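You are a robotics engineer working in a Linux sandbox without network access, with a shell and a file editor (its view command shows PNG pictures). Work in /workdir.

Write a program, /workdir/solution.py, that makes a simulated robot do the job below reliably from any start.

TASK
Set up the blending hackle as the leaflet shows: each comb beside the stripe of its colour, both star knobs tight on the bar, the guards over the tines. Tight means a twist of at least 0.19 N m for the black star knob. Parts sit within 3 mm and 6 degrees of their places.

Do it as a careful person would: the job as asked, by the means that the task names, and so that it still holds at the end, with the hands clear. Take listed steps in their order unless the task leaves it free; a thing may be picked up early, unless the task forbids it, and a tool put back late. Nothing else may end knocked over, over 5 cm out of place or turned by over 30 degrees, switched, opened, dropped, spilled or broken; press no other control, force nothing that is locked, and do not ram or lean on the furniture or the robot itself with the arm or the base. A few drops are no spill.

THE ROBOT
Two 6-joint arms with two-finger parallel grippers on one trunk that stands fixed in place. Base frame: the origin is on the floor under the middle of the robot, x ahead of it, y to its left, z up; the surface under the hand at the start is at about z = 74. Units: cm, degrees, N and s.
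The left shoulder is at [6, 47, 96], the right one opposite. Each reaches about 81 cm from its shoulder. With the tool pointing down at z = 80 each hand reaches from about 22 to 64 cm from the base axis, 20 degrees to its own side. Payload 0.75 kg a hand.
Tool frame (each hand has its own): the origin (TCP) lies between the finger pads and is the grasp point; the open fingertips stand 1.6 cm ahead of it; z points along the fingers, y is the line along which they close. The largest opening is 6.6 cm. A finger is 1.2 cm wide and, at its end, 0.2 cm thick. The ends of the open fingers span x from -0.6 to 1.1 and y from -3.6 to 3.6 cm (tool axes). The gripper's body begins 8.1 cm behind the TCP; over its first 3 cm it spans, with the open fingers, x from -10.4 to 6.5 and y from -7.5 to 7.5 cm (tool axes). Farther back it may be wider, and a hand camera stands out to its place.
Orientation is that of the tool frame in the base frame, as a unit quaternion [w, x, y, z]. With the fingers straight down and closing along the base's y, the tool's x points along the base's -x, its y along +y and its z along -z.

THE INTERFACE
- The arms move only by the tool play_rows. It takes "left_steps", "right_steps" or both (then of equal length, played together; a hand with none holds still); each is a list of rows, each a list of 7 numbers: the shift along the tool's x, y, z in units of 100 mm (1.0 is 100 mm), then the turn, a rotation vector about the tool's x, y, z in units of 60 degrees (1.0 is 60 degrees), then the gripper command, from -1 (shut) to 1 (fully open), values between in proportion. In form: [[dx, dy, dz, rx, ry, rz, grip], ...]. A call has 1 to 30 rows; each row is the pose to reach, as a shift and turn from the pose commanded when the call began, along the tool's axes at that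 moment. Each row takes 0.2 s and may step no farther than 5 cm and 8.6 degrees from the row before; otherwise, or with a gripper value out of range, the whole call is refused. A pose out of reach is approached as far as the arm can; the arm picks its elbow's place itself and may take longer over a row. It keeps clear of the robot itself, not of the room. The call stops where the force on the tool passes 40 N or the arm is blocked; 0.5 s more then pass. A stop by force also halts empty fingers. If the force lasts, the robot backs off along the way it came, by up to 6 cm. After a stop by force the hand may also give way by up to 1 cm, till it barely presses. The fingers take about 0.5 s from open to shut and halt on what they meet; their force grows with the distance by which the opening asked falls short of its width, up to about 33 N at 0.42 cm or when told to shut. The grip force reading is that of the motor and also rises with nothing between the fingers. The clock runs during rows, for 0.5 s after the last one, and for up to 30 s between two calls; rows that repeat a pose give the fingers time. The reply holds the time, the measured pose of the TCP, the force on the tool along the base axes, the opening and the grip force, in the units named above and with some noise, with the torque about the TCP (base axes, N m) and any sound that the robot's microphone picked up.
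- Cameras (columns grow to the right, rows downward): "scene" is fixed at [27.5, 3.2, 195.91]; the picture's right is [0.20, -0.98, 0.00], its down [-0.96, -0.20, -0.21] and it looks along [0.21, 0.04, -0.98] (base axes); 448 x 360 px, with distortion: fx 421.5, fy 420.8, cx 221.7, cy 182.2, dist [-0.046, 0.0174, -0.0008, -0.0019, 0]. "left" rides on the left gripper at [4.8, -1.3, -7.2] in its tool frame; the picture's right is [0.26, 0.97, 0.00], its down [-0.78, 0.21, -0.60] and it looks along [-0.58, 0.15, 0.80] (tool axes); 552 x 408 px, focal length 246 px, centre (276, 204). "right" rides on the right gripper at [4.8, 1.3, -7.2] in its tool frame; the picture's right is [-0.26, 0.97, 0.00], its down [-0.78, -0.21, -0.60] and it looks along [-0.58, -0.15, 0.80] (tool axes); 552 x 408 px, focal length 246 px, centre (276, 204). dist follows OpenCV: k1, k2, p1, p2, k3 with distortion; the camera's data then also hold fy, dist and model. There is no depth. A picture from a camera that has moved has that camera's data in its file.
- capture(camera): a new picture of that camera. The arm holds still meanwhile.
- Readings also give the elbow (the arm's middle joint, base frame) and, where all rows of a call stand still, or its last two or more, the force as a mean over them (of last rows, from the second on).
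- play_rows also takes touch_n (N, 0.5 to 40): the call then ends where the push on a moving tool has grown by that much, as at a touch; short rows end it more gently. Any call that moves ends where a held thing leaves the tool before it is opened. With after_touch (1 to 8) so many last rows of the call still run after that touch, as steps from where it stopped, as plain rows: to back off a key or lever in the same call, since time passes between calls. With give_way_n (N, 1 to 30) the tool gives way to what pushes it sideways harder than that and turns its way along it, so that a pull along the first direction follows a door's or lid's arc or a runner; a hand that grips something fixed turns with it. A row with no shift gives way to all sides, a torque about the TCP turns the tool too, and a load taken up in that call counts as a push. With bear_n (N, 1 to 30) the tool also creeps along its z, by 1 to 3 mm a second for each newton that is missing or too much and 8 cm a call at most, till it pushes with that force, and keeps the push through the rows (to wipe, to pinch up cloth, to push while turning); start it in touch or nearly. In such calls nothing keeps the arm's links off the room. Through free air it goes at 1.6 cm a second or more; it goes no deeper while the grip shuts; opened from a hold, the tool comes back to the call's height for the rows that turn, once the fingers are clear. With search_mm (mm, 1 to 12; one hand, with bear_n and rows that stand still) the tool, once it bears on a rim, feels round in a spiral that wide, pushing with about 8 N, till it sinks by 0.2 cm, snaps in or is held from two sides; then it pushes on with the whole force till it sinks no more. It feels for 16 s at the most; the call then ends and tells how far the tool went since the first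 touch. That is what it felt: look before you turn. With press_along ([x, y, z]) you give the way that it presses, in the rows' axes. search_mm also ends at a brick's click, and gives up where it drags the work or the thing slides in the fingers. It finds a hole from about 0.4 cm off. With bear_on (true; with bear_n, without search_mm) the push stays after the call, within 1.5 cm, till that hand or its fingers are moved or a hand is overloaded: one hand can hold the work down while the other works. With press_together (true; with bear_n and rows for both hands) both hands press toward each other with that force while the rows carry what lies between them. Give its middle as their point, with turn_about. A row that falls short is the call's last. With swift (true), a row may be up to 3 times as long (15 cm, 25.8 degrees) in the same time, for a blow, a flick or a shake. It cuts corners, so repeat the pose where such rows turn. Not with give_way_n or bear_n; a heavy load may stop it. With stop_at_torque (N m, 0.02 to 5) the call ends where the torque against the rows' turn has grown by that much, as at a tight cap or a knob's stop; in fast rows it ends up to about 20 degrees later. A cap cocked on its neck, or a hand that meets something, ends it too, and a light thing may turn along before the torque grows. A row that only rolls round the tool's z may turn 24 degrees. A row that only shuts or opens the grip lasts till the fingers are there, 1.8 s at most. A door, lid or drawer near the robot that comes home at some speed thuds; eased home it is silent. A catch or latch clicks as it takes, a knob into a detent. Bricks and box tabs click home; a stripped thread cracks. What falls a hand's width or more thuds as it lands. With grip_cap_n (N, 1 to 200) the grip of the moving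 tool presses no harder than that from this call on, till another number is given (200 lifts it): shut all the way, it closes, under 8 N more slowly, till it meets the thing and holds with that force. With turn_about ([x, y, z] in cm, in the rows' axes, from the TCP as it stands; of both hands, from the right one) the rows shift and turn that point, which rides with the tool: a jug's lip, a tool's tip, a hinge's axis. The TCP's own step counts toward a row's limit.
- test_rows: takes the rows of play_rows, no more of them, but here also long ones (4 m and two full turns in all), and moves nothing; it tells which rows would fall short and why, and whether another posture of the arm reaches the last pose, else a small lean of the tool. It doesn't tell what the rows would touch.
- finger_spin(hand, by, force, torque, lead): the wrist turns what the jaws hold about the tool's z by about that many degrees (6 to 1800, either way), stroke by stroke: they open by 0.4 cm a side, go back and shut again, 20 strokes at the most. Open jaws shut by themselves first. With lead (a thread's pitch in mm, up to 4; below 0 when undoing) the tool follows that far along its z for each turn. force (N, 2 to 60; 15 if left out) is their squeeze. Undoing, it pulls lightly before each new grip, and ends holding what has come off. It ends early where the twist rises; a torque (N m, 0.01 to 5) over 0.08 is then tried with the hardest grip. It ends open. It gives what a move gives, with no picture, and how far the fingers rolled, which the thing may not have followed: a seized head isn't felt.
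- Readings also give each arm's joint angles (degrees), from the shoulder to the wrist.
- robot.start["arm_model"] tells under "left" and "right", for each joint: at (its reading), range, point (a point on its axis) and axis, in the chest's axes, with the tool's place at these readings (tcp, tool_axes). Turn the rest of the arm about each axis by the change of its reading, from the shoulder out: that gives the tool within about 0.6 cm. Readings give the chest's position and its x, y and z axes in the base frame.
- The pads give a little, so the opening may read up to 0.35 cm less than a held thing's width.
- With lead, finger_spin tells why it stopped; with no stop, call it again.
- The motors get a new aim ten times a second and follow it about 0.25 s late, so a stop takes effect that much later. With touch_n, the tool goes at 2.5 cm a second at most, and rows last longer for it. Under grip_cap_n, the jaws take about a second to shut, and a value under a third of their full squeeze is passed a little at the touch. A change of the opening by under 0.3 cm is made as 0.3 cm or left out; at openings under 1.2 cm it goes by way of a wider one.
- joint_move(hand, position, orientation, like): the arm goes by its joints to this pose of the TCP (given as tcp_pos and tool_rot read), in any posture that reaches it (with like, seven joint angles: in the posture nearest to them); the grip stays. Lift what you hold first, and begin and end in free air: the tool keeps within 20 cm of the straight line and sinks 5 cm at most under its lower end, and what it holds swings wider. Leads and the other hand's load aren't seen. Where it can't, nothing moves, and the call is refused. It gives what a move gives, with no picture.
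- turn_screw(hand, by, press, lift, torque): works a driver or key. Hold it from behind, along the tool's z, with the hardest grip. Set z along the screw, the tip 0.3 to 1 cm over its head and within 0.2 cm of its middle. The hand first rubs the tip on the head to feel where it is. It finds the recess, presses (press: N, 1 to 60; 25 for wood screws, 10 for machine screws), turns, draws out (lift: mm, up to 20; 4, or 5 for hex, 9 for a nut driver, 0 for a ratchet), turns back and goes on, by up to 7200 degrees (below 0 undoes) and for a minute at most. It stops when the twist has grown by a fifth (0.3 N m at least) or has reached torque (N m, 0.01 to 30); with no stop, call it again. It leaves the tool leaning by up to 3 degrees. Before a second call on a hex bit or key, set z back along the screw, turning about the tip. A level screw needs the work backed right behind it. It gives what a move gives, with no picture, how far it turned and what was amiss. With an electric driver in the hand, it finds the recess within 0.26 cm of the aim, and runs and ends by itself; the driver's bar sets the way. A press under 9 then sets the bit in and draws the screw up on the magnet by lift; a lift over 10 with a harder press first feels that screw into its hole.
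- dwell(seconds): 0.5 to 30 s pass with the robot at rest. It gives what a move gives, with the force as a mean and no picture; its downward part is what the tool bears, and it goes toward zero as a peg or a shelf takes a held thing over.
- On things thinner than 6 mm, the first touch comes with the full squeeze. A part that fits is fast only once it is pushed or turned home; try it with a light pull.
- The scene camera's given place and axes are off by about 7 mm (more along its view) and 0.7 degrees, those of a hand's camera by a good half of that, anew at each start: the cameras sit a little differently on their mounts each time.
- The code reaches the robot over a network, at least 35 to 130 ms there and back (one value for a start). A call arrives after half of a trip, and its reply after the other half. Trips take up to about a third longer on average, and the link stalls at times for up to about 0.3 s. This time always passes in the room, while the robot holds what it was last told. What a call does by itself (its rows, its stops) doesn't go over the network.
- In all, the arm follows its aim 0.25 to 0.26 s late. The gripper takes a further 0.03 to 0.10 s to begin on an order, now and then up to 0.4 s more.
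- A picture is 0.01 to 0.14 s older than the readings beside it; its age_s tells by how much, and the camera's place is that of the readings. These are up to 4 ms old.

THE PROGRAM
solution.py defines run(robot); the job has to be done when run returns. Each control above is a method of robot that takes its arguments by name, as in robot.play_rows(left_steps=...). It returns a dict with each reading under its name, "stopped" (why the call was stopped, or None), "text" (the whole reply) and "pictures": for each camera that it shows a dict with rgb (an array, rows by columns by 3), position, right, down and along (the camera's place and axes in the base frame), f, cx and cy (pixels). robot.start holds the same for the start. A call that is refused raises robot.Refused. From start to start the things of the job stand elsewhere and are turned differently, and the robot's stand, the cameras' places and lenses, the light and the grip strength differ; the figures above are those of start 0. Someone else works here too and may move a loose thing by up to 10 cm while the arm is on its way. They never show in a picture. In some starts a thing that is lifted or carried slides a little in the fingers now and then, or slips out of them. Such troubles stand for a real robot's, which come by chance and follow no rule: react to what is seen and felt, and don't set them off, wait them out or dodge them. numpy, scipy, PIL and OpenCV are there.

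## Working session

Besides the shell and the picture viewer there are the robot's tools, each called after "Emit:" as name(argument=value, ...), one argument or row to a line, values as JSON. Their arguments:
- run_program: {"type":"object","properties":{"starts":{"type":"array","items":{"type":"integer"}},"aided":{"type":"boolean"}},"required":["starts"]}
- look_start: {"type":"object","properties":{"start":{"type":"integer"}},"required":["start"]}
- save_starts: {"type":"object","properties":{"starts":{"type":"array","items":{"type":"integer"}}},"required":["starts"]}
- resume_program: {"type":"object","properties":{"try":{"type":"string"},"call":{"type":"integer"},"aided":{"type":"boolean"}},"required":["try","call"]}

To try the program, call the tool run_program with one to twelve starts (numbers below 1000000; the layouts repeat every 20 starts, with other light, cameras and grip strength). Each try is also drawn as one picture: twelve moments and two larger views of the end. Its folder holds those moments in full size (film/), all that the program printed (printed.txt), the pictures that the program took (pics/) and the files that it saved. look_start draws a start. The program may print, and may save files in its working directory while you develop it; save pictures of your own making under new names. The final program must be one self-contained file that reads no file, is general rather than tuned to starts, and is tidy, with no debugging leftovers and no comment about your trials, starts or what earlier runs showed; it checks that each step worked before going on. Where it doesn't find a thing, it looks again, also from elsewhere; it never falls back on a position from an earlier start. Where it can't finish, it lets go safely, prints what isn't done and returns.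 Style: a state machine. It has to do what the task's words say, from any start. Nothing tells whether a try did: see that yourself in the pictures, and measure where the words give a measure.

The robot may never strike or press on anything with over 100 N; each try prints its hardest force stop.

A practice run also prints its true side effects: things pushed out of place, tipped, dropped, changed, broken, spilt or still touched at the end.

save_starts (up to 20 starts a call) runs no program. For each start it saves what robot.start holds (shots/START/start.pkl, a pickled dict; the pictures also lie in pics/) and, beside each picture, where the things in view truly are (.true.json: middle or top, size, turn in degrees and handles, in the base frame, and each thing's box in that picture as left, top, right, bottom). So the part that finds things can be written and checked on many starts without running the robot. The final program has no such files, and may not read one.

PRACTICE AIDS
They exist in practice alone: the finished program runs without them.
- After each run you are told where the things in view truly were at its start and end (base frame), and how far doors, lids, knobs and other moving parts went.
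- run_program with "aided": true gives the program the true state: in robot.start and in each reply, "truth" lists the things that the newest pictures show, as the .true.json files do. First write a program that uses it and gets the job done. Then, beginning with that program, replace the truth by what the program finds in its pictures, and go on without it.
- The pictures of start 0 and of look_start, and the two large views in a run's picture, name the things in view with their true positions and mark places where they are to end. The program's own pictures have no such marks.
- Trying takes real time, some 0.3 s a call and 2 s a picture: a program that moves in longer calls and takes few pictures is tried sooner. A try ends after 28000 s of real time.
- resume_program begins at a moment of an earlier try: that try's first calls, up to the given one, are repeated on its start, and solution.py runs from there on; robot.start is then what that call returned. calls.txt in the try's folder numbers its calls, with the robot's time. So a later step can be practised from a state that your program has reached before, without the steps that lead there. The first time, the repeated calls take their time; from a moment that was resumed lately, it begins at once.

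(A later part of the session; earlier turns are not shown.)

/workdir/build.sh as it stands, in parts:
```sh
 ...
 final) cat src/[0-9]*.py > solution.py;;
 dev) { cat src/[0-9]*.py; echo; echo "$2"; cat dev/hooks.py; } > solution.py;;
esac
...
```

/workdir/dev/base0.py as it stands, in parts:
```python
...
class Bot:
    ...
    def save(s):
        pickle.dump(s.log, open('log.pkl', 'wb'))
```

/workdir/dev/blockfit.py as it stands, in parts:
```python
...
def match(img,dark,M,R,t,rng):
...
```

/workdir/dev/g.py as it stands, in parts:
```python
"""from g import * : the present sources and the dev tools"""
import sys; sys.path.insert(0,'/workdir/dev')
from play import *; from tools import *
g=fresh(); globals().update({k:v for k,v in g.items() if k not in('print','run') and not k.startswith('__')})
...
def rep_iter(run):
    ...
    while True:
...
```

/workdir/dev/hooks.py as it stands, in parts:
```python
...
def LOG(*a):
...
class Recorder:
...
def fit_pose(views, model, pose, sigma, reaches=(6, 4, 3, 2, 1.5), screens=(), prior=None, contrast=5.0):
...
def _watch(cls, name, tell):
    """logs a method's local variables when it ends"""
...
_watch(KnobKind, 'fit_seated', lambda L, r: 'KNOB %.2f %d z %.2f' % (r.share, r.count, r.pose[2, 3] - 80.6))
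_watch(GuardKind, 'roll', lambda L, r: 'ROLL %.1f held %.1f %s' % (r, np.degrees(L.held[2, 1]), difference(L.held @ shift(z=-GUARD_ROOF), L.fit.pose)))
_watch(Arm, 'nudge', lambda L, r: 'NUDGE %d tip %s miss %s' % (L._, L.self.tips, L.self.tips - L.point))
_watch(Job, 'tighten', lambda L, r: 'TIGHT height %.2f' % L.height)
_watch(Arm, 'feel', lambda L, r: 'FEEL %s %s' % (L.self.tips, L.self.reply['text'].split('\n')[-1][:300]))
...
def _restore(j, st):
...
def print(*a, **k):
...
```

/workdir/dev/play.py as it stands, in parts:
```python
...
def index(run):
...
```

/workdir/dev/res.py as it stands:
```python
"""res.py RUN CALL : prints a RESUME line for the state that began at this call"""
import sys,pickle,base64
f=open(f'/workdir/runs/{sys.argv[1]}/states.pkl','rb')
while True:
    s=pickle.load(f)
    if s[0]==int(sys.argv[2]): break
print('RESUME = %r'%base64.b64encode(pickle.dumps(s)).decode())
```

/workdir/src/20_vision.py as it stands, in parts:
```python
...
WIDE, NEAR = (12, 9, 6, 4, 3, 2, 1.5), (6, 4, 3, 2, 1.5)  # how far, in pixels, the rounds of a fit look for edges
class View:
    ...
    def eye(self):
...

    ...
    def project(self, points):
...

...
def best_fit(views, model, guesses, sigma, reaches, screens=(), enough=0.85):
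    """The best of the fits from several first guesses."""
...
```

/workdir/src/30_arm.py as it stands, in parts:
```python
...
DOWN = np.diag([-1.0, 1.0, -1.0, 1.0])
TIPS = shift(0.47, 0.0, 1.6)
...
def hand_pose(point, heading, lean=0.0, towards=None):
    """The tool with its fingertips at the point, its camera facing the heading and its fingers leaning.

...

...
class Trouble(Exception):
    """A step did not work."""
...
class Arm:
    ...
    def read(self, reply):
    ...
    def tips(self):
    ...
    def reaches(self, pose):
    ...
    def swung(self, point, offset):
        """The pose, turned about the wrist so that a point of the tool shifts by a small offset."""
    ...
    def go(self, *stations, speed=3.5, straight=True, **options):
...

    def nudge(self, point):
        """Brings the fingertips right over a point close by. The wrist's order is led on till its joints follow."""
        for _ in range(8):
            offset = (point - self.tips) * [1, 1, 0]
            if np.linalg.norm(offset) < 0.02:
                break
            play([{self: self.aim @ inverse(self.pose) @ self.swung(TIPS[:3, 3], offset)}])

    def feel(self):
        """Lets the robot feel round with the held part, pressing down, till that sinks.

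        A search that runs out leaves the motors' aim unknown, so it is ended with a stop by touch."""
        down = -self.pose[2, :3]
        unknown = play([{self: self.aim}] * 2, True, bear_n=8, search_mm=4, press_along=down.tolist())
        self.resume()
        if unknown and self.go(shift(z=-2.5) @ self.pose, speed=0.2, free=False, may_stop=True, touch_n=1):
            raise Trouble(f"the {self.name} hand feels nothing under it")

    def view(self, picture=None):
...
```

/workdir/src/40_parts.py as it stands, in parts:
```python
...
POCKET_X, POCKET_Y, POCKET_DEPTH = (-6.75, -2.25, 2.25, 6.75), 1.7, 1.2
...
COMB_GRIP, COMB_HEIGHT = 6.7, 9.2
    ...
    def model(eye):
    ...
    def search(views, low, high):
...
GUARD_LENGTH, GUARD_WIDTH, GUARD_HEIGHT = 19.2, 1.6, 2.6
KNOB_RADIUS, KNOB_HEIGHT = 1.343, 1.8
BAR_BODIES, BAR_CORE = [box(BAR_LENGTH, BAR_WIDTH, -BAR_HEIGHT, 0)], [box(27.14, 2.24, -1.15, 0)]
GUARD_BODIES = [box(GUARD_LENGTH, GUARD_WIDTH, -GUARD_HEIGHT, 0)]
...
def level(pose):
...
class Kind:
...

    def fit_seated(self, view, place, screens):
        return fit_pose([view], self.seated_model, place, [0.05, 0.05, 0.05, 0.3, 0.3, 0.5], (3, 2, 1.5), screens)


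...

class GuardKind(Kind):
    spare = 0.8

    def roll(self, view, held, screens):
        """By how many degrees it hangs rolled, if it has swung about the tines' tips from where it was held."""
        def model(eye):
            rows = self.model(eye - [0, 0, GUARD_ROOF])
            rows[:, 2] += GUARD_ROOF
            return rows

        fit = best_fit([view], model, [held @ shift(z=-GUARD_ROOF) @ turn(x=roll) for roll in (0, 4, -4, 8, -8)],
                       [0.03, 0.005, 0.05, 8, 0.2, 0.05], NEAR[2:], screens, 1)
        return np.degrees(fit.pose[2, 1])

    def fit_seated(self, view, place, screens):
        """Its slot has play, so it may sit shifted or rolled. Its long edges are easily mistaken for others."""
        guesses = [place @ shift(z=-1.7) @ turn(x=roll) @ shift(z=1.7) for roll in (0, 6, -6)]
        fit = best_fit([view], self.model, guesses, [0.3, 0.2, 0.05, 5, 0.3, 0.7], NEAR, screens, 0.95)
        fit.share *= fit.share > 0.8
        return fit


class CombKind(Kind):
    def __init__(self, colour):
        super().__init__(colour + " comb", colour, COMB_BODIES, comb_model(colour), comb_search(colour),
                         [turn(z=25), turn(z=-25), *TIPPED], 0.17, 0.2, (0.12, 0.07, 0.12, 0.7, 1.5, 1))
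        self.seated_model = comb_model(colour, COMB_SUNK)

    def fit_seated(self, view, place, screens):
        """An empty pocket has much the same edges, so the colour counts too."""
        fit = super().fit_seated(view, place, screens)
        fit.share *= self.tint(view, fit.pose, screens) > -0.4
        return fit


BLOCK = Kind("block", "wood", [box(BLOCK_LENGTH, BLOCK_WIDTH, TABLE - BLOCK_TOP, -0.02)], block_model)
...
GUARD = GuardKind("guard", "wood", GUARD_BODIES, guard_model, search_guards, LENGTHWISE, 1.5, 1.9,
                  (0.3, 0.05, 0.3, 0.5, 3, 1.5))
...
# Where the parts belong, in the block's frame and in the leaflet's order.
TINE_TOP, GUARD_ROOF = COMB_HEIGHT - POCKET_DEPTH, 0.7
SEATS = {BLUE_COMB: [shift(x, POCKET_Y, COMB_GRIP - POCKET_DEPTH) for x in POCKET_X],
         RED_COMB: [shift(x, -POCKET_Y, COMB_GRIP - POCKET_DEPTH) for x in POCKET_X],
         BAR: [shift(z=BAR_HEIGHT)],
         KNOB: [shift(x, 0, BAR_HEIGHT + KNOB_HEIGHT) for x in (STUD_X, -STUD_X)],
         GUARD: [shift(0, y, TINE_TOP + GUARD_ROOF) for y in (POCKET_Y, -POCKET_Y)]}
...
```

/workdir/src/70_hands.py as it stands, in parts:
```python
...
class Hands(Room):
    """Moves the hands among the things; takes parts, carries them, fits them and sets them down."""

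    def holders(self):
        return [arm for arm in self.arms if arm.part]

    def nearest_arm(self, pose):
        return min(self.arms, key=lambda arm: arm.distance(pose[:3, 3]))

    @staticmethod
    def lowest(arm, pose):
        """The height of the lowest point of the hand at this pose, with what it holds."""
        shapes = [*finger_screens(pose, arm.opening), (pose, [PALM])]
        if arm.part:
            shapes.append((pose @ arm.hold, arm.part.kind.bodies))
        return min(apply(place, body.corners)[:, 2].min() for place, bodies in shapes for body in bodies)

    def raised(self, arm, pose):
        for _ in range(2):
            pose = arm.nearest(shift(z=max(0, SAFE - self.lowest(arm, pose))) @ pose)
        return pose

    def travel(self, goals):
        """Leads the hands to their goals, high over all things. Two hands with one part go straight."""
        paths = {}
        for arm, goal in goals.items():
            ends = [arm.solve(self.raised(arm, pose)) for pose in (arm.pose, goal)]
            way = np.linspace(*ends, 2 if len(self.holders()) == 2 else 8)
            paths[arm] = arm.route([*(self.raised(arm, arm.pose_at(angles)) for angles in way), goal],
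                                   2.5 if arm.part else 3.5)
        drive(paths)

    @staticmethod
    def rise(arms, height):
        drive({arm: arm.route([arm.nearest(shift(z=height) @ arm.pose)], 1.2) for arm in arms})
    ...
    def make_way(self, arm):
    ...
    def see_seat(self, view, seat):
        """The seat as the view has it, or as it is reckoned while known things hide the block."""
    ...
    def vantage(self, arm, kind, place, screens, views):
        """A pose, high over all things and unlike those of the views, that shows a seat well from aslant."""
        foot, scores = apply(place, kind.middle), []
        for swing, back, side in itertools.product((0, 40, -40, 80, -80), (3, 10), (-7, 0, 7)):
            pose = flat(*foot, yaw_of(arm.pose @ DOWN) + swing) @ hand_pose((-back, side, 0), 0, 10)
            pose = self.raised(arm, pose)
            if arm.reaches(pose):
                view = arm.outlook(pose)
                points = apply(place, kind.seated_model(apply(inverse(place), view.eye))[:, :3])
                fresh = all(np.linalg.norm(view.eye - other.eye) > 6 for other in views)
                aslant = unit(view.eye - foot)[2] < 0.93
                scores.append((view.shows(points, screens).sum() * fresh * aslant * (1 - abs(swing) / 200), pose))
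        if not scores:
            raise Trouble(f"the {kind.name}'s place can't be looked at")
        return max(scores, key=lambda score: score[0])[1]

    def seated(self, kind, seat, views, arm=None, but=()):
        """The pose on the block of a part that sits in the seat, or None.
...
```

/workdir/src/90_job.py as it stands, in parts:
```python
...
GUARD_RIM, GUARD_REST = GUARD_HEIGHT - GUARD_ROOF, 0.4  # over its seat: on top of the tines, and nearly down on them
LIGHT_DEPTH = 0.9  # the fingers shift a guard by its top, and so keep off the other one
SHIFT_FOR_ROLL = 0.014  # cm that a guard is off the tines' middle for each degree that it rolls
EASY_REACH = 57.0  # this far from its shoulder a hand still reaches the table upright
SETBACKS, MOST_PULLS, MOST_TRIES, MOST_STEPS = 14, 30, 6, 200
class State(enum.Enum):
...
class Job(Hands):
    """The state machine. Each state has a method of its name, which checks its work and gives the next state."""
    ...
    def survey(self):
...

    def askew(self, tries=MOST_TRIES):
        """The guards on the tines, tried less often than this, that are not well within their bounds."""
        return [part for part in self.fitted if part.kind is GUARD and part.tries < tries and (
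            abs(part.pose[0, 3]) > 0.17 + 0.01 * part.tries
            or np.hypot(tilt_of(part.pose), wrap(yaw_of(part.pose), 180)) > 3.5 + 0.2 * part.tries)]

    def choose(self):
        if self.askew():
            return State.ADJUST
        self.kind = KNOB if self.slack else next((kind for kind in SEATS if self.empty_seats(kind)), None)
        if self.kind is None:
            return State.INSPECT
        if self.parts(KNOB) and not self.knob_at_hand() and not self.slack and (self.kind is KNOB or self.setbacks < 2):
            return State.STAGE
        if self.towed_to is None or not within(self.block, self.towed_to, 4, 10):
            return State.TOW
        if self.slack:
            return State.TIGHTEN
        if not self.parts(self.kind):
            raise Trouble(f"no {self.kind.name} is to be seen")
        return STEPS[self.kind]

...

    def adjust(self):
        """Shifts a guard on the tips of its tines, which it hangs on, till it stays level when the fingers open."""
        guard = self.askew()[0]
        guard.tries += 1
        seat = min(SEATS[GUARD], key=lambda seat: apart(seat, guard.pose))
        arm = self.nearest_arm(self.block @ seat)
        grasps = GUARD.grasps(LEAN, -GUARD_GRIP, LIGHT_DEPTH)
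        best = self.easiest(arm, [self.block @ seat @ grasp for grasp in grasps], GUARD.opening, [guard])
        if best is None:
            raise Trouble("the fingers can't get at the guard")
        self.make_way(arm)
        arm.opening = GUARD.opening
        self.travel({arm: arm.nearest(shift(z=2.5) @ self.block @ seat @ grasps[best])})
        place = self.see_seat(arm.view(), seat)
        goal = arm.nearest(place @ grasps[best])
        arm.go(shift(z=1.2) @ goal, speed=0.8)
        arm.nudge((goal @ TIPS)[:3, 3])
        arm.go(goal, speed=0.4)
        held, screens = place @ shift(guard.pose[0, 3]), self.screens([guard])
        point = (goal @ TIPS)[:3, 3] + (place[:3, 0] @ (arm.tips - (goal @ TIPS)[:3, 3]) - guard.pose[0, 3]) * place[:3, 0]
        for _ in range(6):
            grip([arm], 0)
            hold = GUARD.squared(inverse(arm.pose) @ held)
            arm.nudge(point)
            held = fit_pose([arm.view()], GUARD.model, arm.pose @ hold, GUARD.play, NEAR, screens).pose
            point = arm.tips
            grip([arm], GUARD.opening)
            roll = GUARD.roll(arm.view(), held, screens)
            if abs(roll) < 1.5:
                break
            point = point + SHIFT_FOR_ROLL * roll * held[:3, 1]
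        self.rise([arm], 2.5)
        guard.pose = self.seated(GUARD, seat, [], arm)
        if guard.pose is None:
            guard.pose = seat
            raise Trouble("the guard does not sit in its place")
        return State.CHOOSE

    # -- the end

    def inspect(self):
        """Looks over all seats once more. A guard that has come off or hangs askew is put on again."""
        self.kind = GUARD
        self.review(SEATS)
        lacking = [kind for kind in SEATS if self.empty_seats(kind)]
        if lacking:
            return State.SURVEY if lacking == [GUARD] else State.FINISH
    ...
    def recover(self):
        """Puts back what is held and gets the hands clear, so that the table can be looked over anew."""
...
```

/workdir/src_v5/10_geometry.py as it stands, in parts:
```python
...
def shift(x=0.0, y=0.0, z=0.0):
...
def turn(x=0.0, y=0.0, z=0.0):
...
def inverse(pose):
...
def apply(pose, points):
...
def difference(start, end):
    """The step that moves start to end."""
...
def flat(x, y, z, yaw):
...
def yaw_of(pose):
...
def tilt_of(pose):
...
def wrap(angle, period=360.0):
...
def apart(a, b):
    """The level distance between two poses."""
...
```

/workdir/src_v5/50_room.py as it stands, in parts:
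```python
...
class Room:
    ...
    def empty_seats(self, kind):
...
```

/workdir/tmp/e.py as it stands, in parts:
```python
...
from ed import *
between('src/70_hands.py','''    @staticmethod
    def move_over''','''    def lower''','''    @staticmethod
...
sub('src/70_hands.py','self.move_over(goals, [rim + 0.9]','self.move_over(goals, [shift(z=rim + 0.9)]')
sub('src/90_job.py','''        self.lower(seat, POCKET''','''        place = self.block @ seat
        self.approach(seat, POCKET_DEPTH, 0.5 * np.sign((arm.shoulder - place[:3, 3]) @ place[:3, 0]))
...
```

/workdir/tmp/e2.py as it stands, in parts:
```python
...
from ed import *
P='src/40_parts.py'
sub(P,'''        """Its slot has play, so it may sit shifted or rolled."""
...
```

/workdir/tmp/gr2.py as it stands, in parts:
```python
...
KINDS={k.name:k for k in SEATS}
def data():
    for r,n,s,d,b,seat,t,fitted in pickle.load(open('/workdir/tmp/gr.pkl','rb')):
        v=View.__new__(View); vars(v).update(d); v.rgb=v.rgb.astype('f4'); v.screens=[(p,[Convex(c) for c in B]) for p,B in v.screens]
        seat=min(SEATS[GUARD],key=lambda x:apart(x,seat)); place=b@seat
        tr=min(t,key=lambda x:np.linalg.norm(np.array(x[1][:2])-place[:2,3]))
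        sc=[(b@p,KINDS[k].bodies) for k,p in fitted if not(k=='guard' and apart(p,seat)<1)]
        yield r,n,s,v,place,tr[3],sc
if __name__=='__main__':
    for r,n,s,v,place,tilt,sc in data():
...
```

View /workdir/tmp/a.png

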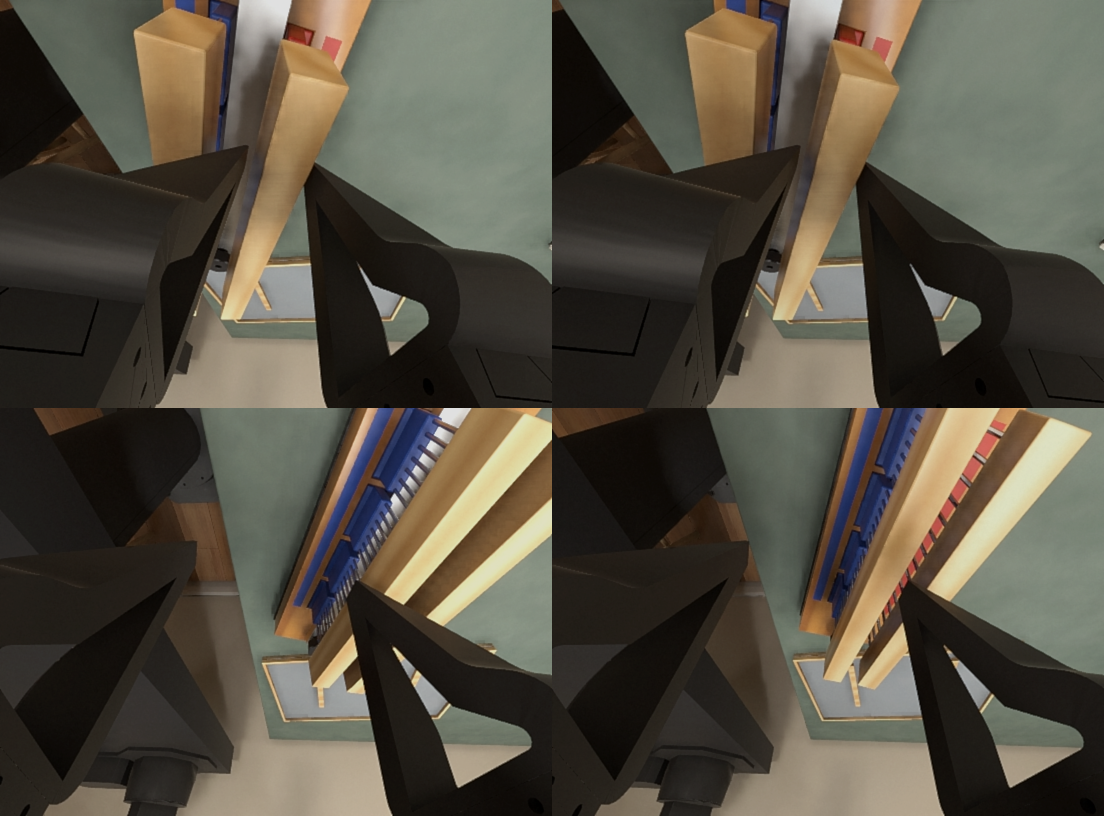

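```bash
cd /workdir && cat dev/ed.py && cat > tmp/e1.py <<'E'
import sys; sys.path.insert(0,'/workdir/dev')
from ed import *
P,H,J,A='src/40_parts.py','src/70_hands.py','src/90_job.py','src/30_arm.py'
def cut(f,a,b,new):
    s=open(f).read(); i=s.index(a); k=s.index(b,i); open(f,'w').write(s[:i]+new+s[k:])
def rep(f,a,b):
    s=open(f).read(); assert s.count(a)==1,(a,s.count(a)); open(f,'w').write(s.replace(a,b))
cut(A,'    def nudge(self','    def feel(self','')
rep(P,'''    def fit_seated(self, view, place, screens):
        return fit_pose([view], self.seated_model''','''    def vantages(self, place, arm):
        """Poses from which the hand may look at it in this place, each with its merit."""
        foot, heading = apply(place, self.middle), yaw_of(arm.pose @ DOWN)
        return [(flat(*foot, heading + swing) @ hand_pose((-back, side, 0), 0, 10), 1 - abs(swing) / 200)
                for swing, back, side in itertools.product((0, 40, -40, 80, -80), (3, 10), (-7, 0, 7))]

    def fit_seated(self, view, place, screens):
        return fit_pose([view], self.seated_model''')
cut(P,'class GuardKind(Kind)','class CombKind','''class GuardKind(Kind):
    """It hangs on the tips of the tines, and rolls till its weight is under them."""

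    spare = 0.8

    def vantages(self, place, arm):
        """Its roll shows in its end, so the hand looks along it."""
        along = place @ turn(z=180 * (apply(inverse(place), arm.shoulder)[0] > 0))
        return [(along @ hand_pose((-back, side, 0), 0, 12), 1 / (back - 10 + abs(side)))
                for back, side in itertools.product((11, 14), (0, 6.5, -6.5))]

    def fit_seated(self, view, place, screens):
        """Its long edges are easily mistaken for others, so nearly all of them have to be found."""
        guesses = [place @ inverse(GUARD_WEIGHT) @ turn(x=roll) @ GUARD_WEIGHT for roll in (0, 5, -5, 10, -10)]
        fit = best_fit([view], self.model, guesses, [0.3, 0.3, 0.05, 5, 0.5, 1], WIDE[1:], screens, 1)
        fit.share *= fit.share > 0.8
        return fit


''')
rep(P,'inverse(GUARD_WEIGHT) @ turn(x=roll) @ GUARD_WEIGHT','shift(z=-GUARD_WEIGHT) @ turn(x=roll) @ shift(z=GUARD_WEIGHT)')
rep(P,'KNOB_RADIUS, KNOB_HEIGHT = 1.343, 1.8\n','GUARD_ROOF, GUARD_WEIGHT = 0.7, 1.7  # how far under its top the slot ends, and its weight acts\nKNOB_RADIUS, KNOB_HEIGHT = 1.343, 1.8\n')
rep(P,'TINE_TOP, GUARD_ROOF = COMB_HEIGHT - POCKET_DEPTH, 0.7','TINE_TOP = COMB_HEIGHT - POCKET_DEPTH')
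cut(H,'        foot, scores = apply(place, kind.middle), []','            if arm.reaches(pose):','''        foot, scores = apply(place, kind.middle), []
        for pose, merit in kind.vantages(place, arm):
            pose = self.raised(arm, pose)
''')
rep(H,'aslant * (1 - abs(swing) / 200), pose','aslant * merit, pose')
cut(J,'LIGHT_DEPTH = 0.9','EASY_REACH','''LIGHT_DEPTH = 1.1  # the fingers move a hanging guard by its top, and so keep off the other one
GUARD_SHIFT, GUARD_ROLL = 0.2, 3.5  # a guard that is farther off lengthwise, or turned more, is adjusted
''')
cut(J,'    def askew(self','    def choose(self','''    def askew(self, tries=MOST_TRIES):
        """The guards on the tines, tried less often than this, that are not well within their bounds."""
        return [part for part in self.fitted if part.kind is GUARD and part.tries < tries and (
            abs(part.pose[0, 3]) > GUARD_SHIFT or np.hypot(tilt_of(part.pose), wrap(yaw_of(part.pose), 180)) > GUARD_ROLL)]

''')
cut(J,'    def adjust(self','    # -- the end','''    def adjust(self):
        """Brings a guard that hangs off the middle of its tines nearer to it: first lengthwise, then across."""
        guard = self.askew()[0]
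        guard.tries += 1
        seat = min(SEATS[GUARD], key=lambda seat: apart(seat, guard.pose))
        arm, screens = self.nearest_arm(self.block @ seat), self.screens([guard, BLOCK])
        facing = turn(z=180 * (apply(inverse(self.block @ guard.pose), arm.shoulder)[0] > 0))
        guard.pose = guard.pose @ facing
        grasps = [GUARD.grasps(lean, depth=LIGHT_DEPTH)[0] for lean in range(12, 44, 3)]
        grasp = next((grasp for grasp in grasps if arm.reaches(self.block @ level(guard.pose) @ shift(1, 0, 3) @ grasp)), None)
        if grasp is None:
            raise Trouble("the guard is out of reach")
        self.make_way(arm)
        arm.opening = GUARD.opening + 0.2
        self.travel({arm: shift(z=2.6) @ self.block @ level(guard.pose) @ grasp})
        hanging = GUARD.follow(arm.view(), self.block @ guard.pose, screens)
        slide = abs(guard.pose[0, 3]) > GUARD_SHIFT
        way = 0 if slide else np.sign(hanging[2, 1]) * -1
        goal = GUARD.plumb(hanging) @ shift(y=0.2 * way) @ grasp
        arm.go(shift(z=1.4) @ goal, speed=0.6)
        self.centre_tips(arm, goal)
        arm.go(shift(z=(goal @ TIPS)[2, 3] - arm.tips[2]) @ arm.pose, speed=0.4)
        if slide:
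            grip([arm], 0)
            arm.go(shift(*-guard.pose[0, 3] * self.block[:3, 0] + [0, 0, 0.2]) @ arm.pose, speed=0.3, free=False)
            grip([arm], GUARD.opening)
        else:
            self.level_guard(arm, GUARD.follow(arm.view(), hanging, screens), way, screens)
        self.rise([arm], 2.5)
        guard.pose = self.seated(GUARD, seat, [], arm)
        if guard.pose is None:
            guard.pose = seat
            raise Trouble("the guard does not sit in its place")
        return State.CHOOSE

    def centre_tips(self, arm, goal):
        for _ in range(3):
            offset = ((goal @ TIPS)[:3, 3] - arm.tips) * [1, 1, 0]
            if abs(offset @ goal[:3, 1]) > 0.06:
                arm.go(arm.swung(TIPS[:3, 3], offset))

    def level_guard(self, arm, hanging, way, screens):
        """Pushes the guard across with one finger, by shutting the still hand part way, till it hangs level."""
        plumb, wide, lead = GUARD.plumb(hanging), arm.opening, -0.03
        for _ in range(3):
            beyond = way * apply(inverse(plumb), arm.tips)[1]
            grip([arm], GUARD_WIDTH + 2 * max(beyond - lead, 0))
            grip([arm], wide)
            hanging = GUARD.follow(arm.view(), hanging, screens)
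            short = -way * difference(plumb, hanging)[1] * (1 - GUARD_ROOF / GUARD_WEIGHT)
            if short < 0.03:
                break
            lead += short

''')
rep(P,'''    def vantages(self, place, arm):
        """Its roll shows''','''    @staticmethod
    def plumb(pose):
        """Where it would hang level on the tines that it hangs on in this pose."""
        return level(pose @ shift(z=-GUARD_WEIGHT)) @ shift(z=GUARD_WEIGHT)

    def follow(self, view, pose, screens):
        """Its pose as a view from right over it has it. Such a view shows where its top is, but not its roll."""
        def top(eye):
            rows = self.model(eye)
            return rows[rows[:, 2] > -0.01]

        fit = best_fit([view], top, [pose @ shift(y=y) for y in (0, 0.25, -0.25)], [0.1, 0.4, 0.15, 0.05, 0.3, 1], WIDE[1:], screens, 1)
        if fit.share < 0.6:
            raise Trouble("the guard is not where it was")
        return fit.pose

    def vantages(self, place, arm):
        """Its roll shows''')
rep('dev/hooks.py',"""_watch(GuardKind, 'roll', lambda L, r: 'ROLL %.1f held %.1f %s' % (r, np.degrees(L.held[2, 1]), difference(L.held @ shift(z=-GUARD_ROOF), L.fit.pose)))
_watch(Arm, 'nudge', lambda L, r: 'NUDGE %d tip %s miss %s' % (L._, L.self.tips, L.self.tips - L.point))
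""","""_watch(GuardKind, 'follow', lambda L, r: 'FOLLOW roll %.1f moved %s tips %s' % (np.degrees(L.pose[2, 1]), difference(L.pose, L.fit.pose), apply(inverse(GUARD.plumb(L.fit.pose)), L.view.arm.tips)))
_watch(Job, 'level_guard', lambda L, r: 'LEVEL way %d pushes %d beyond %.3f lead %.3f short %.3f' % (L.way, L._ + 1, L.beyond, L.lead, L.short))
""")
E
python tmp/e1.py && cat > dev/ex15.py <<'E'

# ---- guard experiment
def TRUTH(j, tag):
    rep = j.robot.capture(camera='scene')
    T = rep.get('truth') or []
    if isinstance(T, dict): T = T.get('things', T)
    B = [t for t in T if 'block' in t['name']]
    LOG('TRUTH', tag, '#%d' % j.robot.n, [(t['name'][:6], t['centre'], t['yaw'], t['tilt']) for t in T if 'guard' in t['name'] or 'block' in t['name']])
_g2 = grip
def grip(arms, opening):
    _g2(arms, opening)
    fr = _sys._getframe(1)
    if fr.f_code.co_name == 'level_guard' and opening > 2.9: TRUTH(JOB, 'open')
def experiment(j):
    global GUARD_SHIFT
    j.kind = GUARD
    for k in range(22):
        try:
            LOG('=== TRY', k)
            if j.empty_seats(GUARD) and (k == 0 or k >= 8): j.guard()
            else:
                G = [p for p in j.fitted if p.kind is GUARD]; p = G[-1] if k < 15 else G[0]; p.tries = 0
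                GUARD_SHIFT = 0.25 if tilt_of(p.pose) > 2.5 else -1
                LOG('=== ', 'PUSH' if GUARD_SHIFT > 0 else 'SLIDE')
                old = Job.askew; Job.askew = lambda s, t=0: [p]
                try: j.adjust()
                finally: Job.askew = old
            TRUTH(j, '%d free' % k)
        except Trouble as e:
            LOG('TROUBLE', k, e); j.recover(); j.survey()
def run(robot):
    global JOB
    import base64
    r = Recorder(robot); JOB = Job(r)
    n, name, st = _pickle.loads(base64.b64decode(RESUME)); _restore(JOB, st); r.n = n
    r.start = dict(r.start, pictures={h: robot.capture(camera=h)['pictures'][h] for h in ('left', 'right')})
    try: experiment(JOB)
    except Exception as e: LOG(_tb.format_exc()); print('EXC', repr(e))
E
cat > tmp/t1.py <<'E'
import sys; sys.path.insert(0,'/workdir/dev')
from g import *
# sign check: a guard whose top is displaced to -y
p=shift(z=-1.7)@turn(x=8)@shift(z=1.7); print(p[:3,3],p[2,1],GUARD.plumb(p)[:3,3])
E
./build.sh dev "" && python tmp/t1.py
```

```text
def sub(path, a, b, count=1):
    path='/workdir/'+path; s = open(path).read(); assert a in s, (path, a); open(path, 'w').write(s.replace(a, b, count))
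def between(path, a, b, new):
    path='/workdir/'+path; s = open(path).read(); i = s.index(a); j = s.index(b, i) if b else len(s); open(path, 'w').write(s[:i] + new + s[j:])
[ 0.   -0.24 -0.02] 0.13917310096006544 [0. 0. 0.]
```

```bash
cd /workdir && sed -i 's/np.sign(hanging\[2, 1\]) \* -1/np.sign(hanging[2, 1])/' src/90_job.py && ./build.sh dev "" && cat dev/ex15.py >> solution.py && python dev/res.py 028_start216 694 >> solution.py && python -m py_compile solution.py && python -m pyflakes solution.py 2>/dev/null | head
```

```text
(no output)
```

Emit:
resume_program(
  try="028_start216",
  call=694,
  aided=true,
)

```text
start 216: the program ran to its end; ended at 1722 s after 364 calls; force stops 0; side effects: none; picture: runs/031_start216/film.png
truly, at the start (base frame, cm): hackle block middle [47.6, 3.4, 76.8], turned 15.0 degrees; fine blue comb middle [60.6, 39.8, 79.2], turned 145.0 degrees; fine blue comb middle [45.3, 35.5, 79.2], turned 175.0 degrees; fine blue comb middle [42.0, 26.2, 79.2], turned 111.0 degrees; fine blue comb middle [57.9, 27.1, 79.2], turned 159.0 degrees; coarse red comb middle [56.6, 33.3, 79.2], turned -99.0 degrees; coarse red comb middle [54.1, 38.5, 79.2], turned -1.0 degrees; coarse red comb middle [49.9, 24.5, 79.2], turned 166.0 degrees; coarse red comb middle [33.9, 34.9, 79.2], turned 129.0 degrees; clamp bar middle [46.4, -21.6, 75.9], turned 7.0 degrees; tine guard middle [48.8, -27.6, 76.6], turned 5.0 degrees; tine guard middle [47.7, -33.0, 76.6], turned 7.0 degrees; black star knob middle [33.1, -43.0, 75.5], turned -5.0 degrees; black star knob middle [50.2, -40.4, 75.5], turned 45.0 degrees; hackle bar tray middle [47.4, -30.0, 74.6], turned -83.0 degrees; hackle comb tray middle [47.7,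 34.4, 74.6], turned -97.0 degrees
truly, at the end (base frame, cm): hackle block middle [40.5, 3.6, 76.8], turned 73.0 degrees; fine blue comb middle [39.5, 6.2, 81.0], turned 73.0 degrees; fine blue comb middle [36.9, -2.4, 81.0], turned 73.0 degrees; fine blue comb middle [38.2, 1.9, 81.0], turned 73.0 degrees; fine blue comb middle [40.8, 10.6, 81.0], turned 73.0 degrees; coarse red comb middle [44.1, 9.6, 81.0], turned -107.0 degrees; coarse red comb middle [41.5, 1.0, 81.0], turned -107.0 degrees; coarse red comb middle [40.2, -3.3, 81.0], turned 73.0 degrees; clamp bar middle [40.5, 3.7, 78.2], turned 73.0 degrees; tine guard middle [38.9, 4.1, 85.0], turned 73.0 degrees; tine guard middle [42.1, 3.0, 85.0], turned 73.0 degrees; black star knob middle [44.0, 15.3, 79.7], turned -161.0 degrees; black star knob middle [36.9, -8.1, 79.7], turned 150.0 degrees; hackle comb tray middle [47.7, 34.4, 74.6], turned -97.0 degrees; hackle bar tray middle [47.4, -30.0, 74.6], turned -83.0 degrees; hackle leaflet middle [85.0, 8.0, 87.3], turned -85.0 degrees
```

```bash
cd /workdir && python - <<'E'
import re
for l in open('runs/031_start216/log.txt'):
    l=l.rstrip()
    m=re.match(r'TRUTH (\S+) (?:free )?#(\d+) (.*)',l)
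    if m:
        T=eval(m[3]); print('   TRUTH',m[1],[(t[1][:2],t[2],t[3]) for t in T if 'tine' in t[0] and t[1][2]>84])
    elif re.search('===|TROUBLE|LEVEL|FOLLOW|CONFIRM|Error|!!!',l) and 'TRY' not in l: print(re.sub(r'\s+',' ',l)[:150])
E
```

```text
 seated #726r share 0.96 n 164 CONFIRM guard True shares [0.96] views 1 [ 0.25 -0.3 -0.06 9.01 0.15 0.13]
   TRUTH 0 [([42.2, 3.2], 73.0, 9)]
=== PUSH
 follow #730l share 1.00 n 87 FOLLOW roll -9.0 moved [ 0.08 0.07 -0.04 -0. -0.17 -0.19] tips [-0.53 0.03 1.26]
 seated #741l share 0.97 n 121 CONFIRM guard True shares [0. 0.97] views 2 [ 0.03 -0.15 -0.01 2.2 -0.05 -0.48]
   TRUTH 1 [([42.1, 3.2], 73.0, 3)]
=== SLIDE
 follow #744l share 0.85 n 40 FOLLOW roll -2.2 moved [-0. 0.09 -0.01 -0. -0. 0.54] tips [-0.17 -0.22 1.43]
 seated #753l share 0.80 n 103 CONFIRM guard True shares [0.8] views 1 [ 0.01 -0.15 0. 3.64 0.14 -0.1 ]
   TRUTH 2 [([42.2, 3.1], 73.0, 8)]
=== PUSH
 follow #756l share 0.88 n 73 FOLLOW roll -8.6 moved [ 0.01 -0. -0.07 -0. 0.07 0.04] tips [-0.16 0.33 1.69]
 follow #760l share 1.00 n 83 FOLLOW roll -8.6 moved [ 0.02 -0. 0.02 -0. 0.02 0.01] tips [ 0.04 -0.16 -0.78]
   TRUTH open [([42.1, 3.2], 73.0, 3)]
 follow #764l share 0.91 n 75 FOLLOW roll -8.6 moved [-0. -0.37 0.27 0. 0.14 0.08] tips [-0.01 0.13 -1.28]
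 level_guard LEVEL way -1 pushes 1 beyond 0.163 lead -0.030 short -0.042
 seated #767l share 0.99 n 117 CONFIRM guard True shares [0.99] views 1 [-0.05 0.02 -0.05 -2.76 0.23 -0.02]
   TRUTH 3 [([42.1, 3.2], 73.0, 3)]
=== PUSH
 follow #770l share 0.83 n 39 FOLLOW roll 2.8 moved [-0.01 0.21 -0.04 -0. 0.03 0.11] tips [-0.2 -0.36 1.57]
 follow #775l share 0.90 n 72 FOLLOW roll 2.8 moved [-0.01 -0.19 0.06 0. 0.11 -0.1 ] tips [ 0.13 0.5 -0.88]
   TRUTH open [([42.1, 3.1], 73.0, 0)]
 follow #779l share 0.90 n 72 FOLLOW roll 2.8 moved [ 0.01 0.06 -0.03 -0. 0.03 -0.06] tips [ 0.11 0.42 -1.04]
 level_guard LEVEL way 1 pushes 1 beyond 0.498 lead -0.030 short 0.009
 seated #782l share 0.85 n 100 CONFIRM guard True shares [0.85] views 1 [-0.04 -0.34 -0.04 -0.05 0.33 0.05]
   TRUTH 4 [([42.1, 3.1], 73.0, 0)]
=== PUSH
 follow #785l share 0.85 n 72 FOLLOW roll 10.0 moved [ 0.01 -0. -0.13 0. 0.02 -0.08] tips [-0.2 -0.21 1.8 ]
 follow #789l share 0.85 n 68 FOLLOW roll 10.0 moved [-0.01 0.01 0.09 -0. 0.11 -0.01] tips [ 0.09 0.42 -0.76]
   TRUTH open [([42.2, 3.1], 73.0, 10)]
 follow #793l share 0.88 n 70 FOLLOW roll 10.0 moved [ 0. 0.23 -0.46 0. 0.05 0.08] tips [ 0.18 -0.09 -0.65]
 level_guard LEVEL way 1 pushes 1 beyond 0.423 lead -0.030 short -0.006
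 seated #798l share 0.94 n 120 CONFIRM guard True shares [0. 0.94] views 2 [-0.07 -0.23 -0.02 3.51 -0.12 -0.13]
   TRUTH 5 [([42.2, 3.1], 73.0, 10)]
=== PUSH
 follow #801l share 0.96 n 81 FOLLOW roll -8.5 moved [-0.08 -0.04 0.12 0. 0.28 0.11] tips [-0.05 0.18 1.34]
 follow #805l share 0.96 n 81 FOLLOW roll -8.5 moved [ 0.1 0.03 -0.19 -0. -0.41 -0.01] tips [-0.08 -0.13 -0.56]
   TRUTH open [([42.1, 3.1], 73.0, 6)]
 follow #809l share 0.99 n 82 FOLLOW roll -8.5 moved [-0.02 -0.2 0.08 0. 0.17 0.15] tips [-0.04 0. -0.86]
   TRUTH open [([42.1, 3.1], 73.0, 3)]
 follow #813l share 0.99 n 81 FOLLOW roll -8.5 moved [-0.03 -0.09 0.06 0. 0.16 0.03] tips [-0.01 0.09 -0.94]
 level_guard LEVEL way -1 pushes 2 beyond 0.181 lead 0.011 short -0.005
 seated #816l share 0.92 n 109 CONFIRM guard True shares [0.92] views 1 [-0.05 -0.38 -0.05 10.06 0.12 0.09]
   TRUTH 6 [([42.1, 3.1], 73.0, 3)]
=== SLIDE
 follow #819l share 0.85 n 40 FOLLOW roll -0.1 moved [-0.01 0.21 -0.03 -0. 0.02 0.09] tips [-0.12 -0.17 1.73]
 seated #827l share 0.81 n 102 CONFIRM guard True shares [0.81] views 1 [-0.18 -0.18 -0. 4.44 -0.14 -0.1 ]
   TRUTH 7 [([42.1, 3.0], 73.0, 9)]
 seated #853r share 0.92 n 112 CONFIRM guard True shares [0.92] views 1 [ 0.07 -0.18 -0.01 2.13 -0.07 -0.55]
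   TRUTH 8 [([38.9, 4.1], 73.0, 1), ([42.1, 3.0], 73.0, 9)]
=== PUSH
 follow #857l share 0.94 n 81 FOLLOW roll 2.9 moved [ 0.08 0. -0.03 -0. -0.18 0.1 ] tips [-0.36 -0.1 1.49]
 follow #861l share 0.90 n 74 FOLLOW roll 2.9 moved [ 0.01 -0.03 0.03 -0. -0. -0.08] tips [-0.03 0.39 -0.66]
   TRUTH open [([38.9, 4.1], 73.0, 2), ([42.1, 3.0], 73.0, 9)]
 follow #865l share 0.87 n 71 FOLLOW roll 2.9 moved [ 0.04 0.1 -0.13 -0. -0.06 0.04] tips [-0.05 0.23 -0.87]
 level_guard LEVEL way 1 pushes 1 beyond 0.387 lead -0.030 short -0.015
 seated #868l share 0.93 n 111 CONFIRM guard True shares [0.93] views 1 [-0.07 -0.11 -0.01 2.25 0.11 -0.48]
   TRUTH 9 [([38.9, 4.1], 73.0, 2), ([42.1, 3.0], 73.0, 9)]
=== SLIDE
 follow #871l share 1.00 n 46 FOLLOW roll -2.2 moved [ 0.02 0.06 0.06 0. -0.04 -0.02] tips [-0.14 -0.02 1.55]
 seated #880l share 0.95 n 113 CONFIRM guard True shares [0.95] views 1 [-0.07 -0.11 -0.01 2.1 0.06 -0.54]
   TRUTH 10 [([38.9, 4.1], 73.0, 2), ([42.1, 3.0], 73.0, 9)]
=== SLIDE
 follow #883l share 1.00 n 47 FOLLOW roll -2.1 moved [-0.01 -0. -0.05 -0. 0.03 -0.04] tips [-0.19 -0.01 1.61]
 seated #891l share 0.98 n 117 CONFIRM guard True shares [0.98] views 1 [-0.08 -0.2 -0.01 5.58 0.04 -0.13]
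   TRUTH 11 [([38.9, 4.1], 73.0, 5), ([42.1, 3.0], 73.0, 9)]
=== PUSH
 follow #894l share 1.00 n 86 FOLLOW roll -5.6 moved [ 0.01 0.01 -0.04 -0. 0.03 -0.01] tips [-0.23 0.11 1.64]
 follow #898l share 0.98 n 80 FOLLOW roll -5.6 moved [ 0.02 0. -0.02 -0. 0.02 0.02] tips [ 0.07 -0.25 -1.03]
   TRUTH open [([38.9, 4.1], 73.0, 1), ([42.1, 3.0], 73.0, 9)]
 follow #902l share 0.96 n 78 FOLLOW roll -5.6 moved [-0.03 -0.19 0.15 0. 0.27 0.29] tips [ 0.1 -0.08 -1.35]
 level_guard LEVEL way -1 pushes 1 beyond 0.252 lead -0.030 short -0.008
 seated #905l share 0.93 n 111 CONFIRM guard True shares [0.93] views 1 [-0.09 -0.03 -0.01 -2.31 0.07 0.17]
   TRUTH 12 [([38.9, 4.1], 73.0, 1), ([42.1, 3.0], 73.0, 9)]
=== SLIDE
 follow #908l share 1.00 n 47 FOLLOW roll 2.3 moved [-0.01 -0.01 -0.03 -0. 0.02 -0.09] tips [-0.23 -0.09 1.66]
 seated #917l share 1.00 n 119 CONFIRM guard True shares [1.] views 1 [-0.04 -0.33 -0.01 9.14 -0.01 0.16]
   TRUTH 13 [([38.9, 4.1], 73.0, 1), ([42.1, 3.0], 73.0, 9)]
=== SLIDE
 follow #920l share 1.00 n 47 FOLLOW roll 0.9 moved [-0.01 -0. -0.05 0. 0.03 -0.03] tips [-0.23 -0.03 1.58]
 seated #930l share 0.96 n 121 CONFIRM guard True shares [0.96] views 1 [-0.07 -0.36 -0.02 10.46 0.01 0. ]
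   TRUTH 14 [([38.9, 4.0], 73.0, 11), ([42.1, 3.0], 73.0, 9)]
=== PUSH
 follow #933l share 0.88 n 74 FOLLOW roll -9.4 moved [-0.07 -0.03 0.11 0. 0.29 0.07] tips [-0.16 0.2 1.4 ]
 follow #937l share 0.99 n 83 FOLLOW roll -9.4 moved [ 0.08 0.02 -0.15 -0. -0.32 0.06] tips [-0.02 -0.17 -0.63]
   TRUTH open [([38.9, 4.0], 73.0, 11), ([42.1, 3.0], 73.0, 0)]
 follow #941l share 0.91 n 75 FOLLOW roll -9.4 moved [-0.03 -0.28 0.21 0. 0.22 0.01] tips [ 0.01 0.1 -1.13]
 level_guard LEVEL way -1 pushes 1 beyond 0.172 lead -0.030 short 0.020
 seated #944l share 0.97 n 112 CONFIRM guard True shares [0.97] views 1 [-0.22 -0.05 -0.02 0.83 0.35 -0.26]
   TRUTH 15 [([38.9, 4.1], 73.0, 9), ([42.1, 3.0], 73.0, 0)]
=== SLIDE
 follow #947l share 0.87 n 41 FOLLOW roll -0.8 moved [-0.02 0.26 -0.06 0. 0.04 0.33] tips [-0.13 -0.2 1.72]
 seated #955l share 0.87 n 110 CONFIRM guard True shares [0.87] views 1 [-0.11 -0.38 -0. 11.58 -0.04 -0.13]
   TRUTH 16 [([38.9, 4.1], 73.0, 11), ([42.1, 3.0], 73.0, 7)]
=== PUSH
 follow #958l share 0.58 n 49 FOLLOW roll -6.6 moved [-0.02 0.01 0.01 -0. 0.09 -0.42] tips [-0.13 0.11 1.54]
TROUBLE 17 the guard is not where it was
 seated #977l share 0.98 n 122 CONFIRM guard True shares [0.98] views 1 [-0.07 -0.23 -0.01 5.97 0. 0.09]
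 seated #979l share 0.87 n 110 CONFIRM guard True shares [0.87] views 1 [-0.14 -0.22 -0.02 6.33 0.02 -0.09]
=== PUSH
 follow #981l share 0.86 n 72 FOLLOW roll -6.3 moved [ 0.05 0.03 -0.04 -0. -0.06 -0.08] tips [-0.1 0.38 1.7 ]
 follow #985l share 0.99 n 82 FOLLOW roll -6.3 moved [ 0.06 0.02 -0.04 -0. -0.11 0.03] tips [ 0.04 -0.15 -0.8 ]
   TRUTH open [([38.9, 4.1], 73.0, 10), ([42.1, 3.0], 73.0, 1)]
 follow #989l share 0.91 n 75 FOLLOW roll -6.3 moved [-0.04 -0.24 0.16 0. 0.29 0.15] tips [ 0.06 0.04 -1.18]
 level_guard LEVEL way -1 pushes 1 beyond 0.149 lead -0.030 short -0.023
 seated #992l share 0.86 n 102 CONFIRM guard True shares [0.86] views 1 [-0.1 -0.31 -0. 7.13 0.05 0.13]
   TRUTH 18 [([38.9, 4.1], 73.0, 8), ([42.1, 3.0], 73.0, 1)]
=== PUSH
 follow #995l share 0.83 n 39 FOLLOW roll 2.9 moved [-0.01 0.15 -0.03 -0. 0.03 -0.06] tips [-0.25 -0.3 1.49]
 follow #998l share 0.86 n 69 FOLLOW roll 2.9 moved [ 0.02 -0.12 -0.02 -0. -0.05 -0.2 ] tips [ 0.05 0.44 -0.75]
   TRUTH open [([38.9, 4.1], 73.0, 9), ([42.1, 3.0], 73.0, 7)]
 follow #1002l share 0.88 n 72 FOLLOW roll 2.9 moved [ 0. 0.16 -0.29 -0. 0.07 0.08] tips [ 0.03 0.2 -0.72]
 level_guard LEVEL way 1 pushes 1 beyond 0.442 lead -0.030 short -0.050
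 seated #1005l share 0.87 n 110 CONFIRM guard True shares [0.87] views 1 [-0.13 -0.23 0. 6.51 0.21 -0.04]
   TRUTH 19 [([38.9, 4.1], 73.0, 9), ([42.1, 3.0], 73.0, 7)]
=== PUSH
 follow #1008l share 0.70 n 60 FOLLOW roll -6.5 moved [-0.06 0.02 -0.01 0. 0.23 -0.18] tips [-0.24 0.11 1.34]
 follow #1012l share 0.99 n 82 FOLLOW roll -6.5 moved [ 0.08 -0. -0.06 -0. -0.22 0.14] tips [-0.03 -0.06 -0.76]
   TRUTH open [([38.9, 4.1], 73.0, 9), ([42.1, 3.0], 73.0, 2)]
 follow #1016l share 0.95 n 78 FOLLOW roll -6.5 moved [-0.04 -0.15 0.1 0. 0.27 0.12] tips [-0.03 0.04 -1.14]
   TRUTH open [([38.9, 4.1], 73.0, 9), ([42.1, 3.0], 73.0, 1)]
 follow #1020l share 0.95 n 78 FOLLOW roll -6.5 moved [-0.02 -0.06 0.05 0. 0.16 0.02] tips [-0.01 0.1 -1.2 ]
 level_guard LEVEL way -1 pushes 2 beyond 0.094 lead 0.002 short -0.001
 seated #1023l share 0.93 n 110 CONFIRM guard True shares [0.93] views 1 [-0.13 -0.15 0. 1.74 0.24 0.06]
   TRUTH 20 [([38.9, 4.1], 73.0, 8), ([42.1, 3.0], 73.0, 1)]
=== PUSH
 follow #1026l share 0.86 n 72 FOLLOW roll 3.3 moved [ 0.01 0.03 -0.11 -0. 0.01 -0.08] tips [-0.15 -0.07 1.74]
 follow #1031l share 0.70 n 56 FOLLOW roll 3.3 moved [-0.06 0.02 0.13 0. 0.25 -0.05] tips [ 0.05 0.22 -0.85]
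   TRUTH open [([38.9, 4.1], 73.0, 8), ([42.1, 3.0], 73.0, 7)]
 follow #1035l share 0.55 n 45 FOLLOW roll 3.3 moved [-0. 0.1 -0.06 -0. 0.03 0.14] tips [ 0.02 0. -1.16]
 level_guard log failed AttributeError("type object 'L' has no attribute 'short'")
TROUBLE 21 the guard is not where it was
 seated #1054l share 0.97 n 121 CONFIRM guard True shares [0.97] views 1 [-0. -0.24 -0.02 8.32 0. 0.16]
 seated #1056l share 0.86 n 108 CONFIRM guard True shares [0.86] views 1 [-0.11 -0.24 0.01 7.06 0.16 -0.05]
```

```bash
cd /workdir && cat > tmp/gr.py <<'E'
import sys; sys.path.insert(0,'/workdir/dev')
from g import *
import zlib
def mom(run,off,test):
    R={n+off:(k,kw,rep) for n,k,kw,rep in rep_iter(run) if n==0 or (k=='capture' and kw['camera']!='scene')}
    st=R[off][2]
    for n,hand,chain,loc,z in index(run):
        if not test(n,chain): continue
        class Rb: start=dict(st,pictures={h:R[n][2]['pictures'][hand] for h in('left','right')}); Refused=Exception
        j=Job(Rb); g['_restore'](j,pickle.loads(zlib.decompress(z))); a=getattr(j,hand)
        v=g['_view'](a,R[n][2]['pictures'][hand]); v.n=n; v.chain=chain; v.tips=a.tips; v.hand=hand; yield j,v,loc
def truths(run):
    T={}
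    for l in open(f'/workdir/runs/{run}/log.txt'):
        m=re.match(r'TRUTH (\S+) (?:free )?#(\d+) (.*)',l)
        if m: T[int(m[2])]=[t for t in eval(m[3]) if 'tine' in t[0] and t[1][2]>84]
    return T
if __name__=='__main__':
    out=[]; run=sys.argv[1]
    T=truths(run)
    for j,v,loc in mom(run,int(sys.argv[2]),lambda n,c:'seated' in c or 'adjust' in c):
        if 'seated' in v.chain:
            k=[m for m in T if m>v.n]
            if not k or min(k)-v.n>4: continue
            t=T[min(k)]; block=j.see_seat(v,np.eye(4))
        else:
            t=T[max(m for m in T if m<v.n)]; block=j.block
        seat=loc['seat']; v.arm=None
        out.append((run,v.n,'seated' in v.chain,v,block,seat,t,[(p.kind.name,p.pose) for p in j.fitted]))
    for o in out: o[3].screens=[(p,[b.corners for b in B]) for p,B in o[3].screens]
    pickle.dump([(r,n,s,dict(vars(v),rgb=v.rgb.astype('f2'),shades={}),b,se,t,f) for r,n,s,v,b,se,t,f in out],open('/workdir/tmp/gr_%s.pkl'%run[:3],'wb')); print(len(out))
E
mv tmp/gr.pkl tmp/gr_030.pkl; python tmp/gr.py 031_start216 694
sed -i "s/def data():/def data(name='031'):/; s#'/workdir/tmp/gr.pkl'#'/workdir/tmp/gr_%s.pkl'%name#" tmp/gr2.py
cat > tmp/v1.py <<'E'
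import sys; sys.path.insert(0,'/workdir/tmp')
from gr2 import *
from PIL import Image
ims=[]
for r,n,s,v,place,tilt,sc in data():
    if n in map(int,sys.argv[1:]):
        f=GUARD.fit_seated(v,place,sc); print(n,tilt,apply(inverse(place),v.eye),difference(place,f.pose))
        c=v.project(apply(place,[np.sign(apply(inverse(place),v.eye)[0])*8.5,0,-1]))
        im=np.clip(v.rgb,0,255).astype('u1'); x0,y0=int(c[0]-60),int(c[1]-50)
        im=cv2.resize(im[y0:y0+130,x0:x0+110],None,fx=3.4,fy=3.4,interpolation=cv2.INTER_CUBIC)
        rows=GUARD.model(apply(inverse(f.pose),v.eye)); 
        for p in v.project(apply(f.pose,rows[:,:3])): cv2.circle(im,tuple(int(k) for k in((p-[x0,y0]+.5)*3.4)),1,(0,255,255),-1)
        ims.append(im)
Image.fromarray(np.vstack([np.hstack(ims[:3]),np.hstack(ims[3:6])])).save('/workdir/tmp/a.png')
E
python tmp/v1.py 753 782 798 816 917 1005
```

```text
66
753 8 [17.2   1.2   9.92] [ 0.01 -0.29 -0.02  8.64  0.14 -0.09]
782 0 [17.22  1.12  9.9 ] [ -0.04  -0.04  -0.   -10.07   0.34   0.02]
798 10 [17.47  7.54  9.88] [-0.06 -0.36 -0.02  8.35 -0.18 -0.09]
816 3 [17.14  1.19  9.84] [-0.05 -0.09 -0.01  0.06  0.12  0.08]
917 1 [17.21  1.22  9.85] [-0.04 -0.03  0.02 -0.85 -0.    0.16]
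1005 7 [17.24  1.34  9.82] [-0.13 -0.23  0.    6.51  0.21 -0.04]
```

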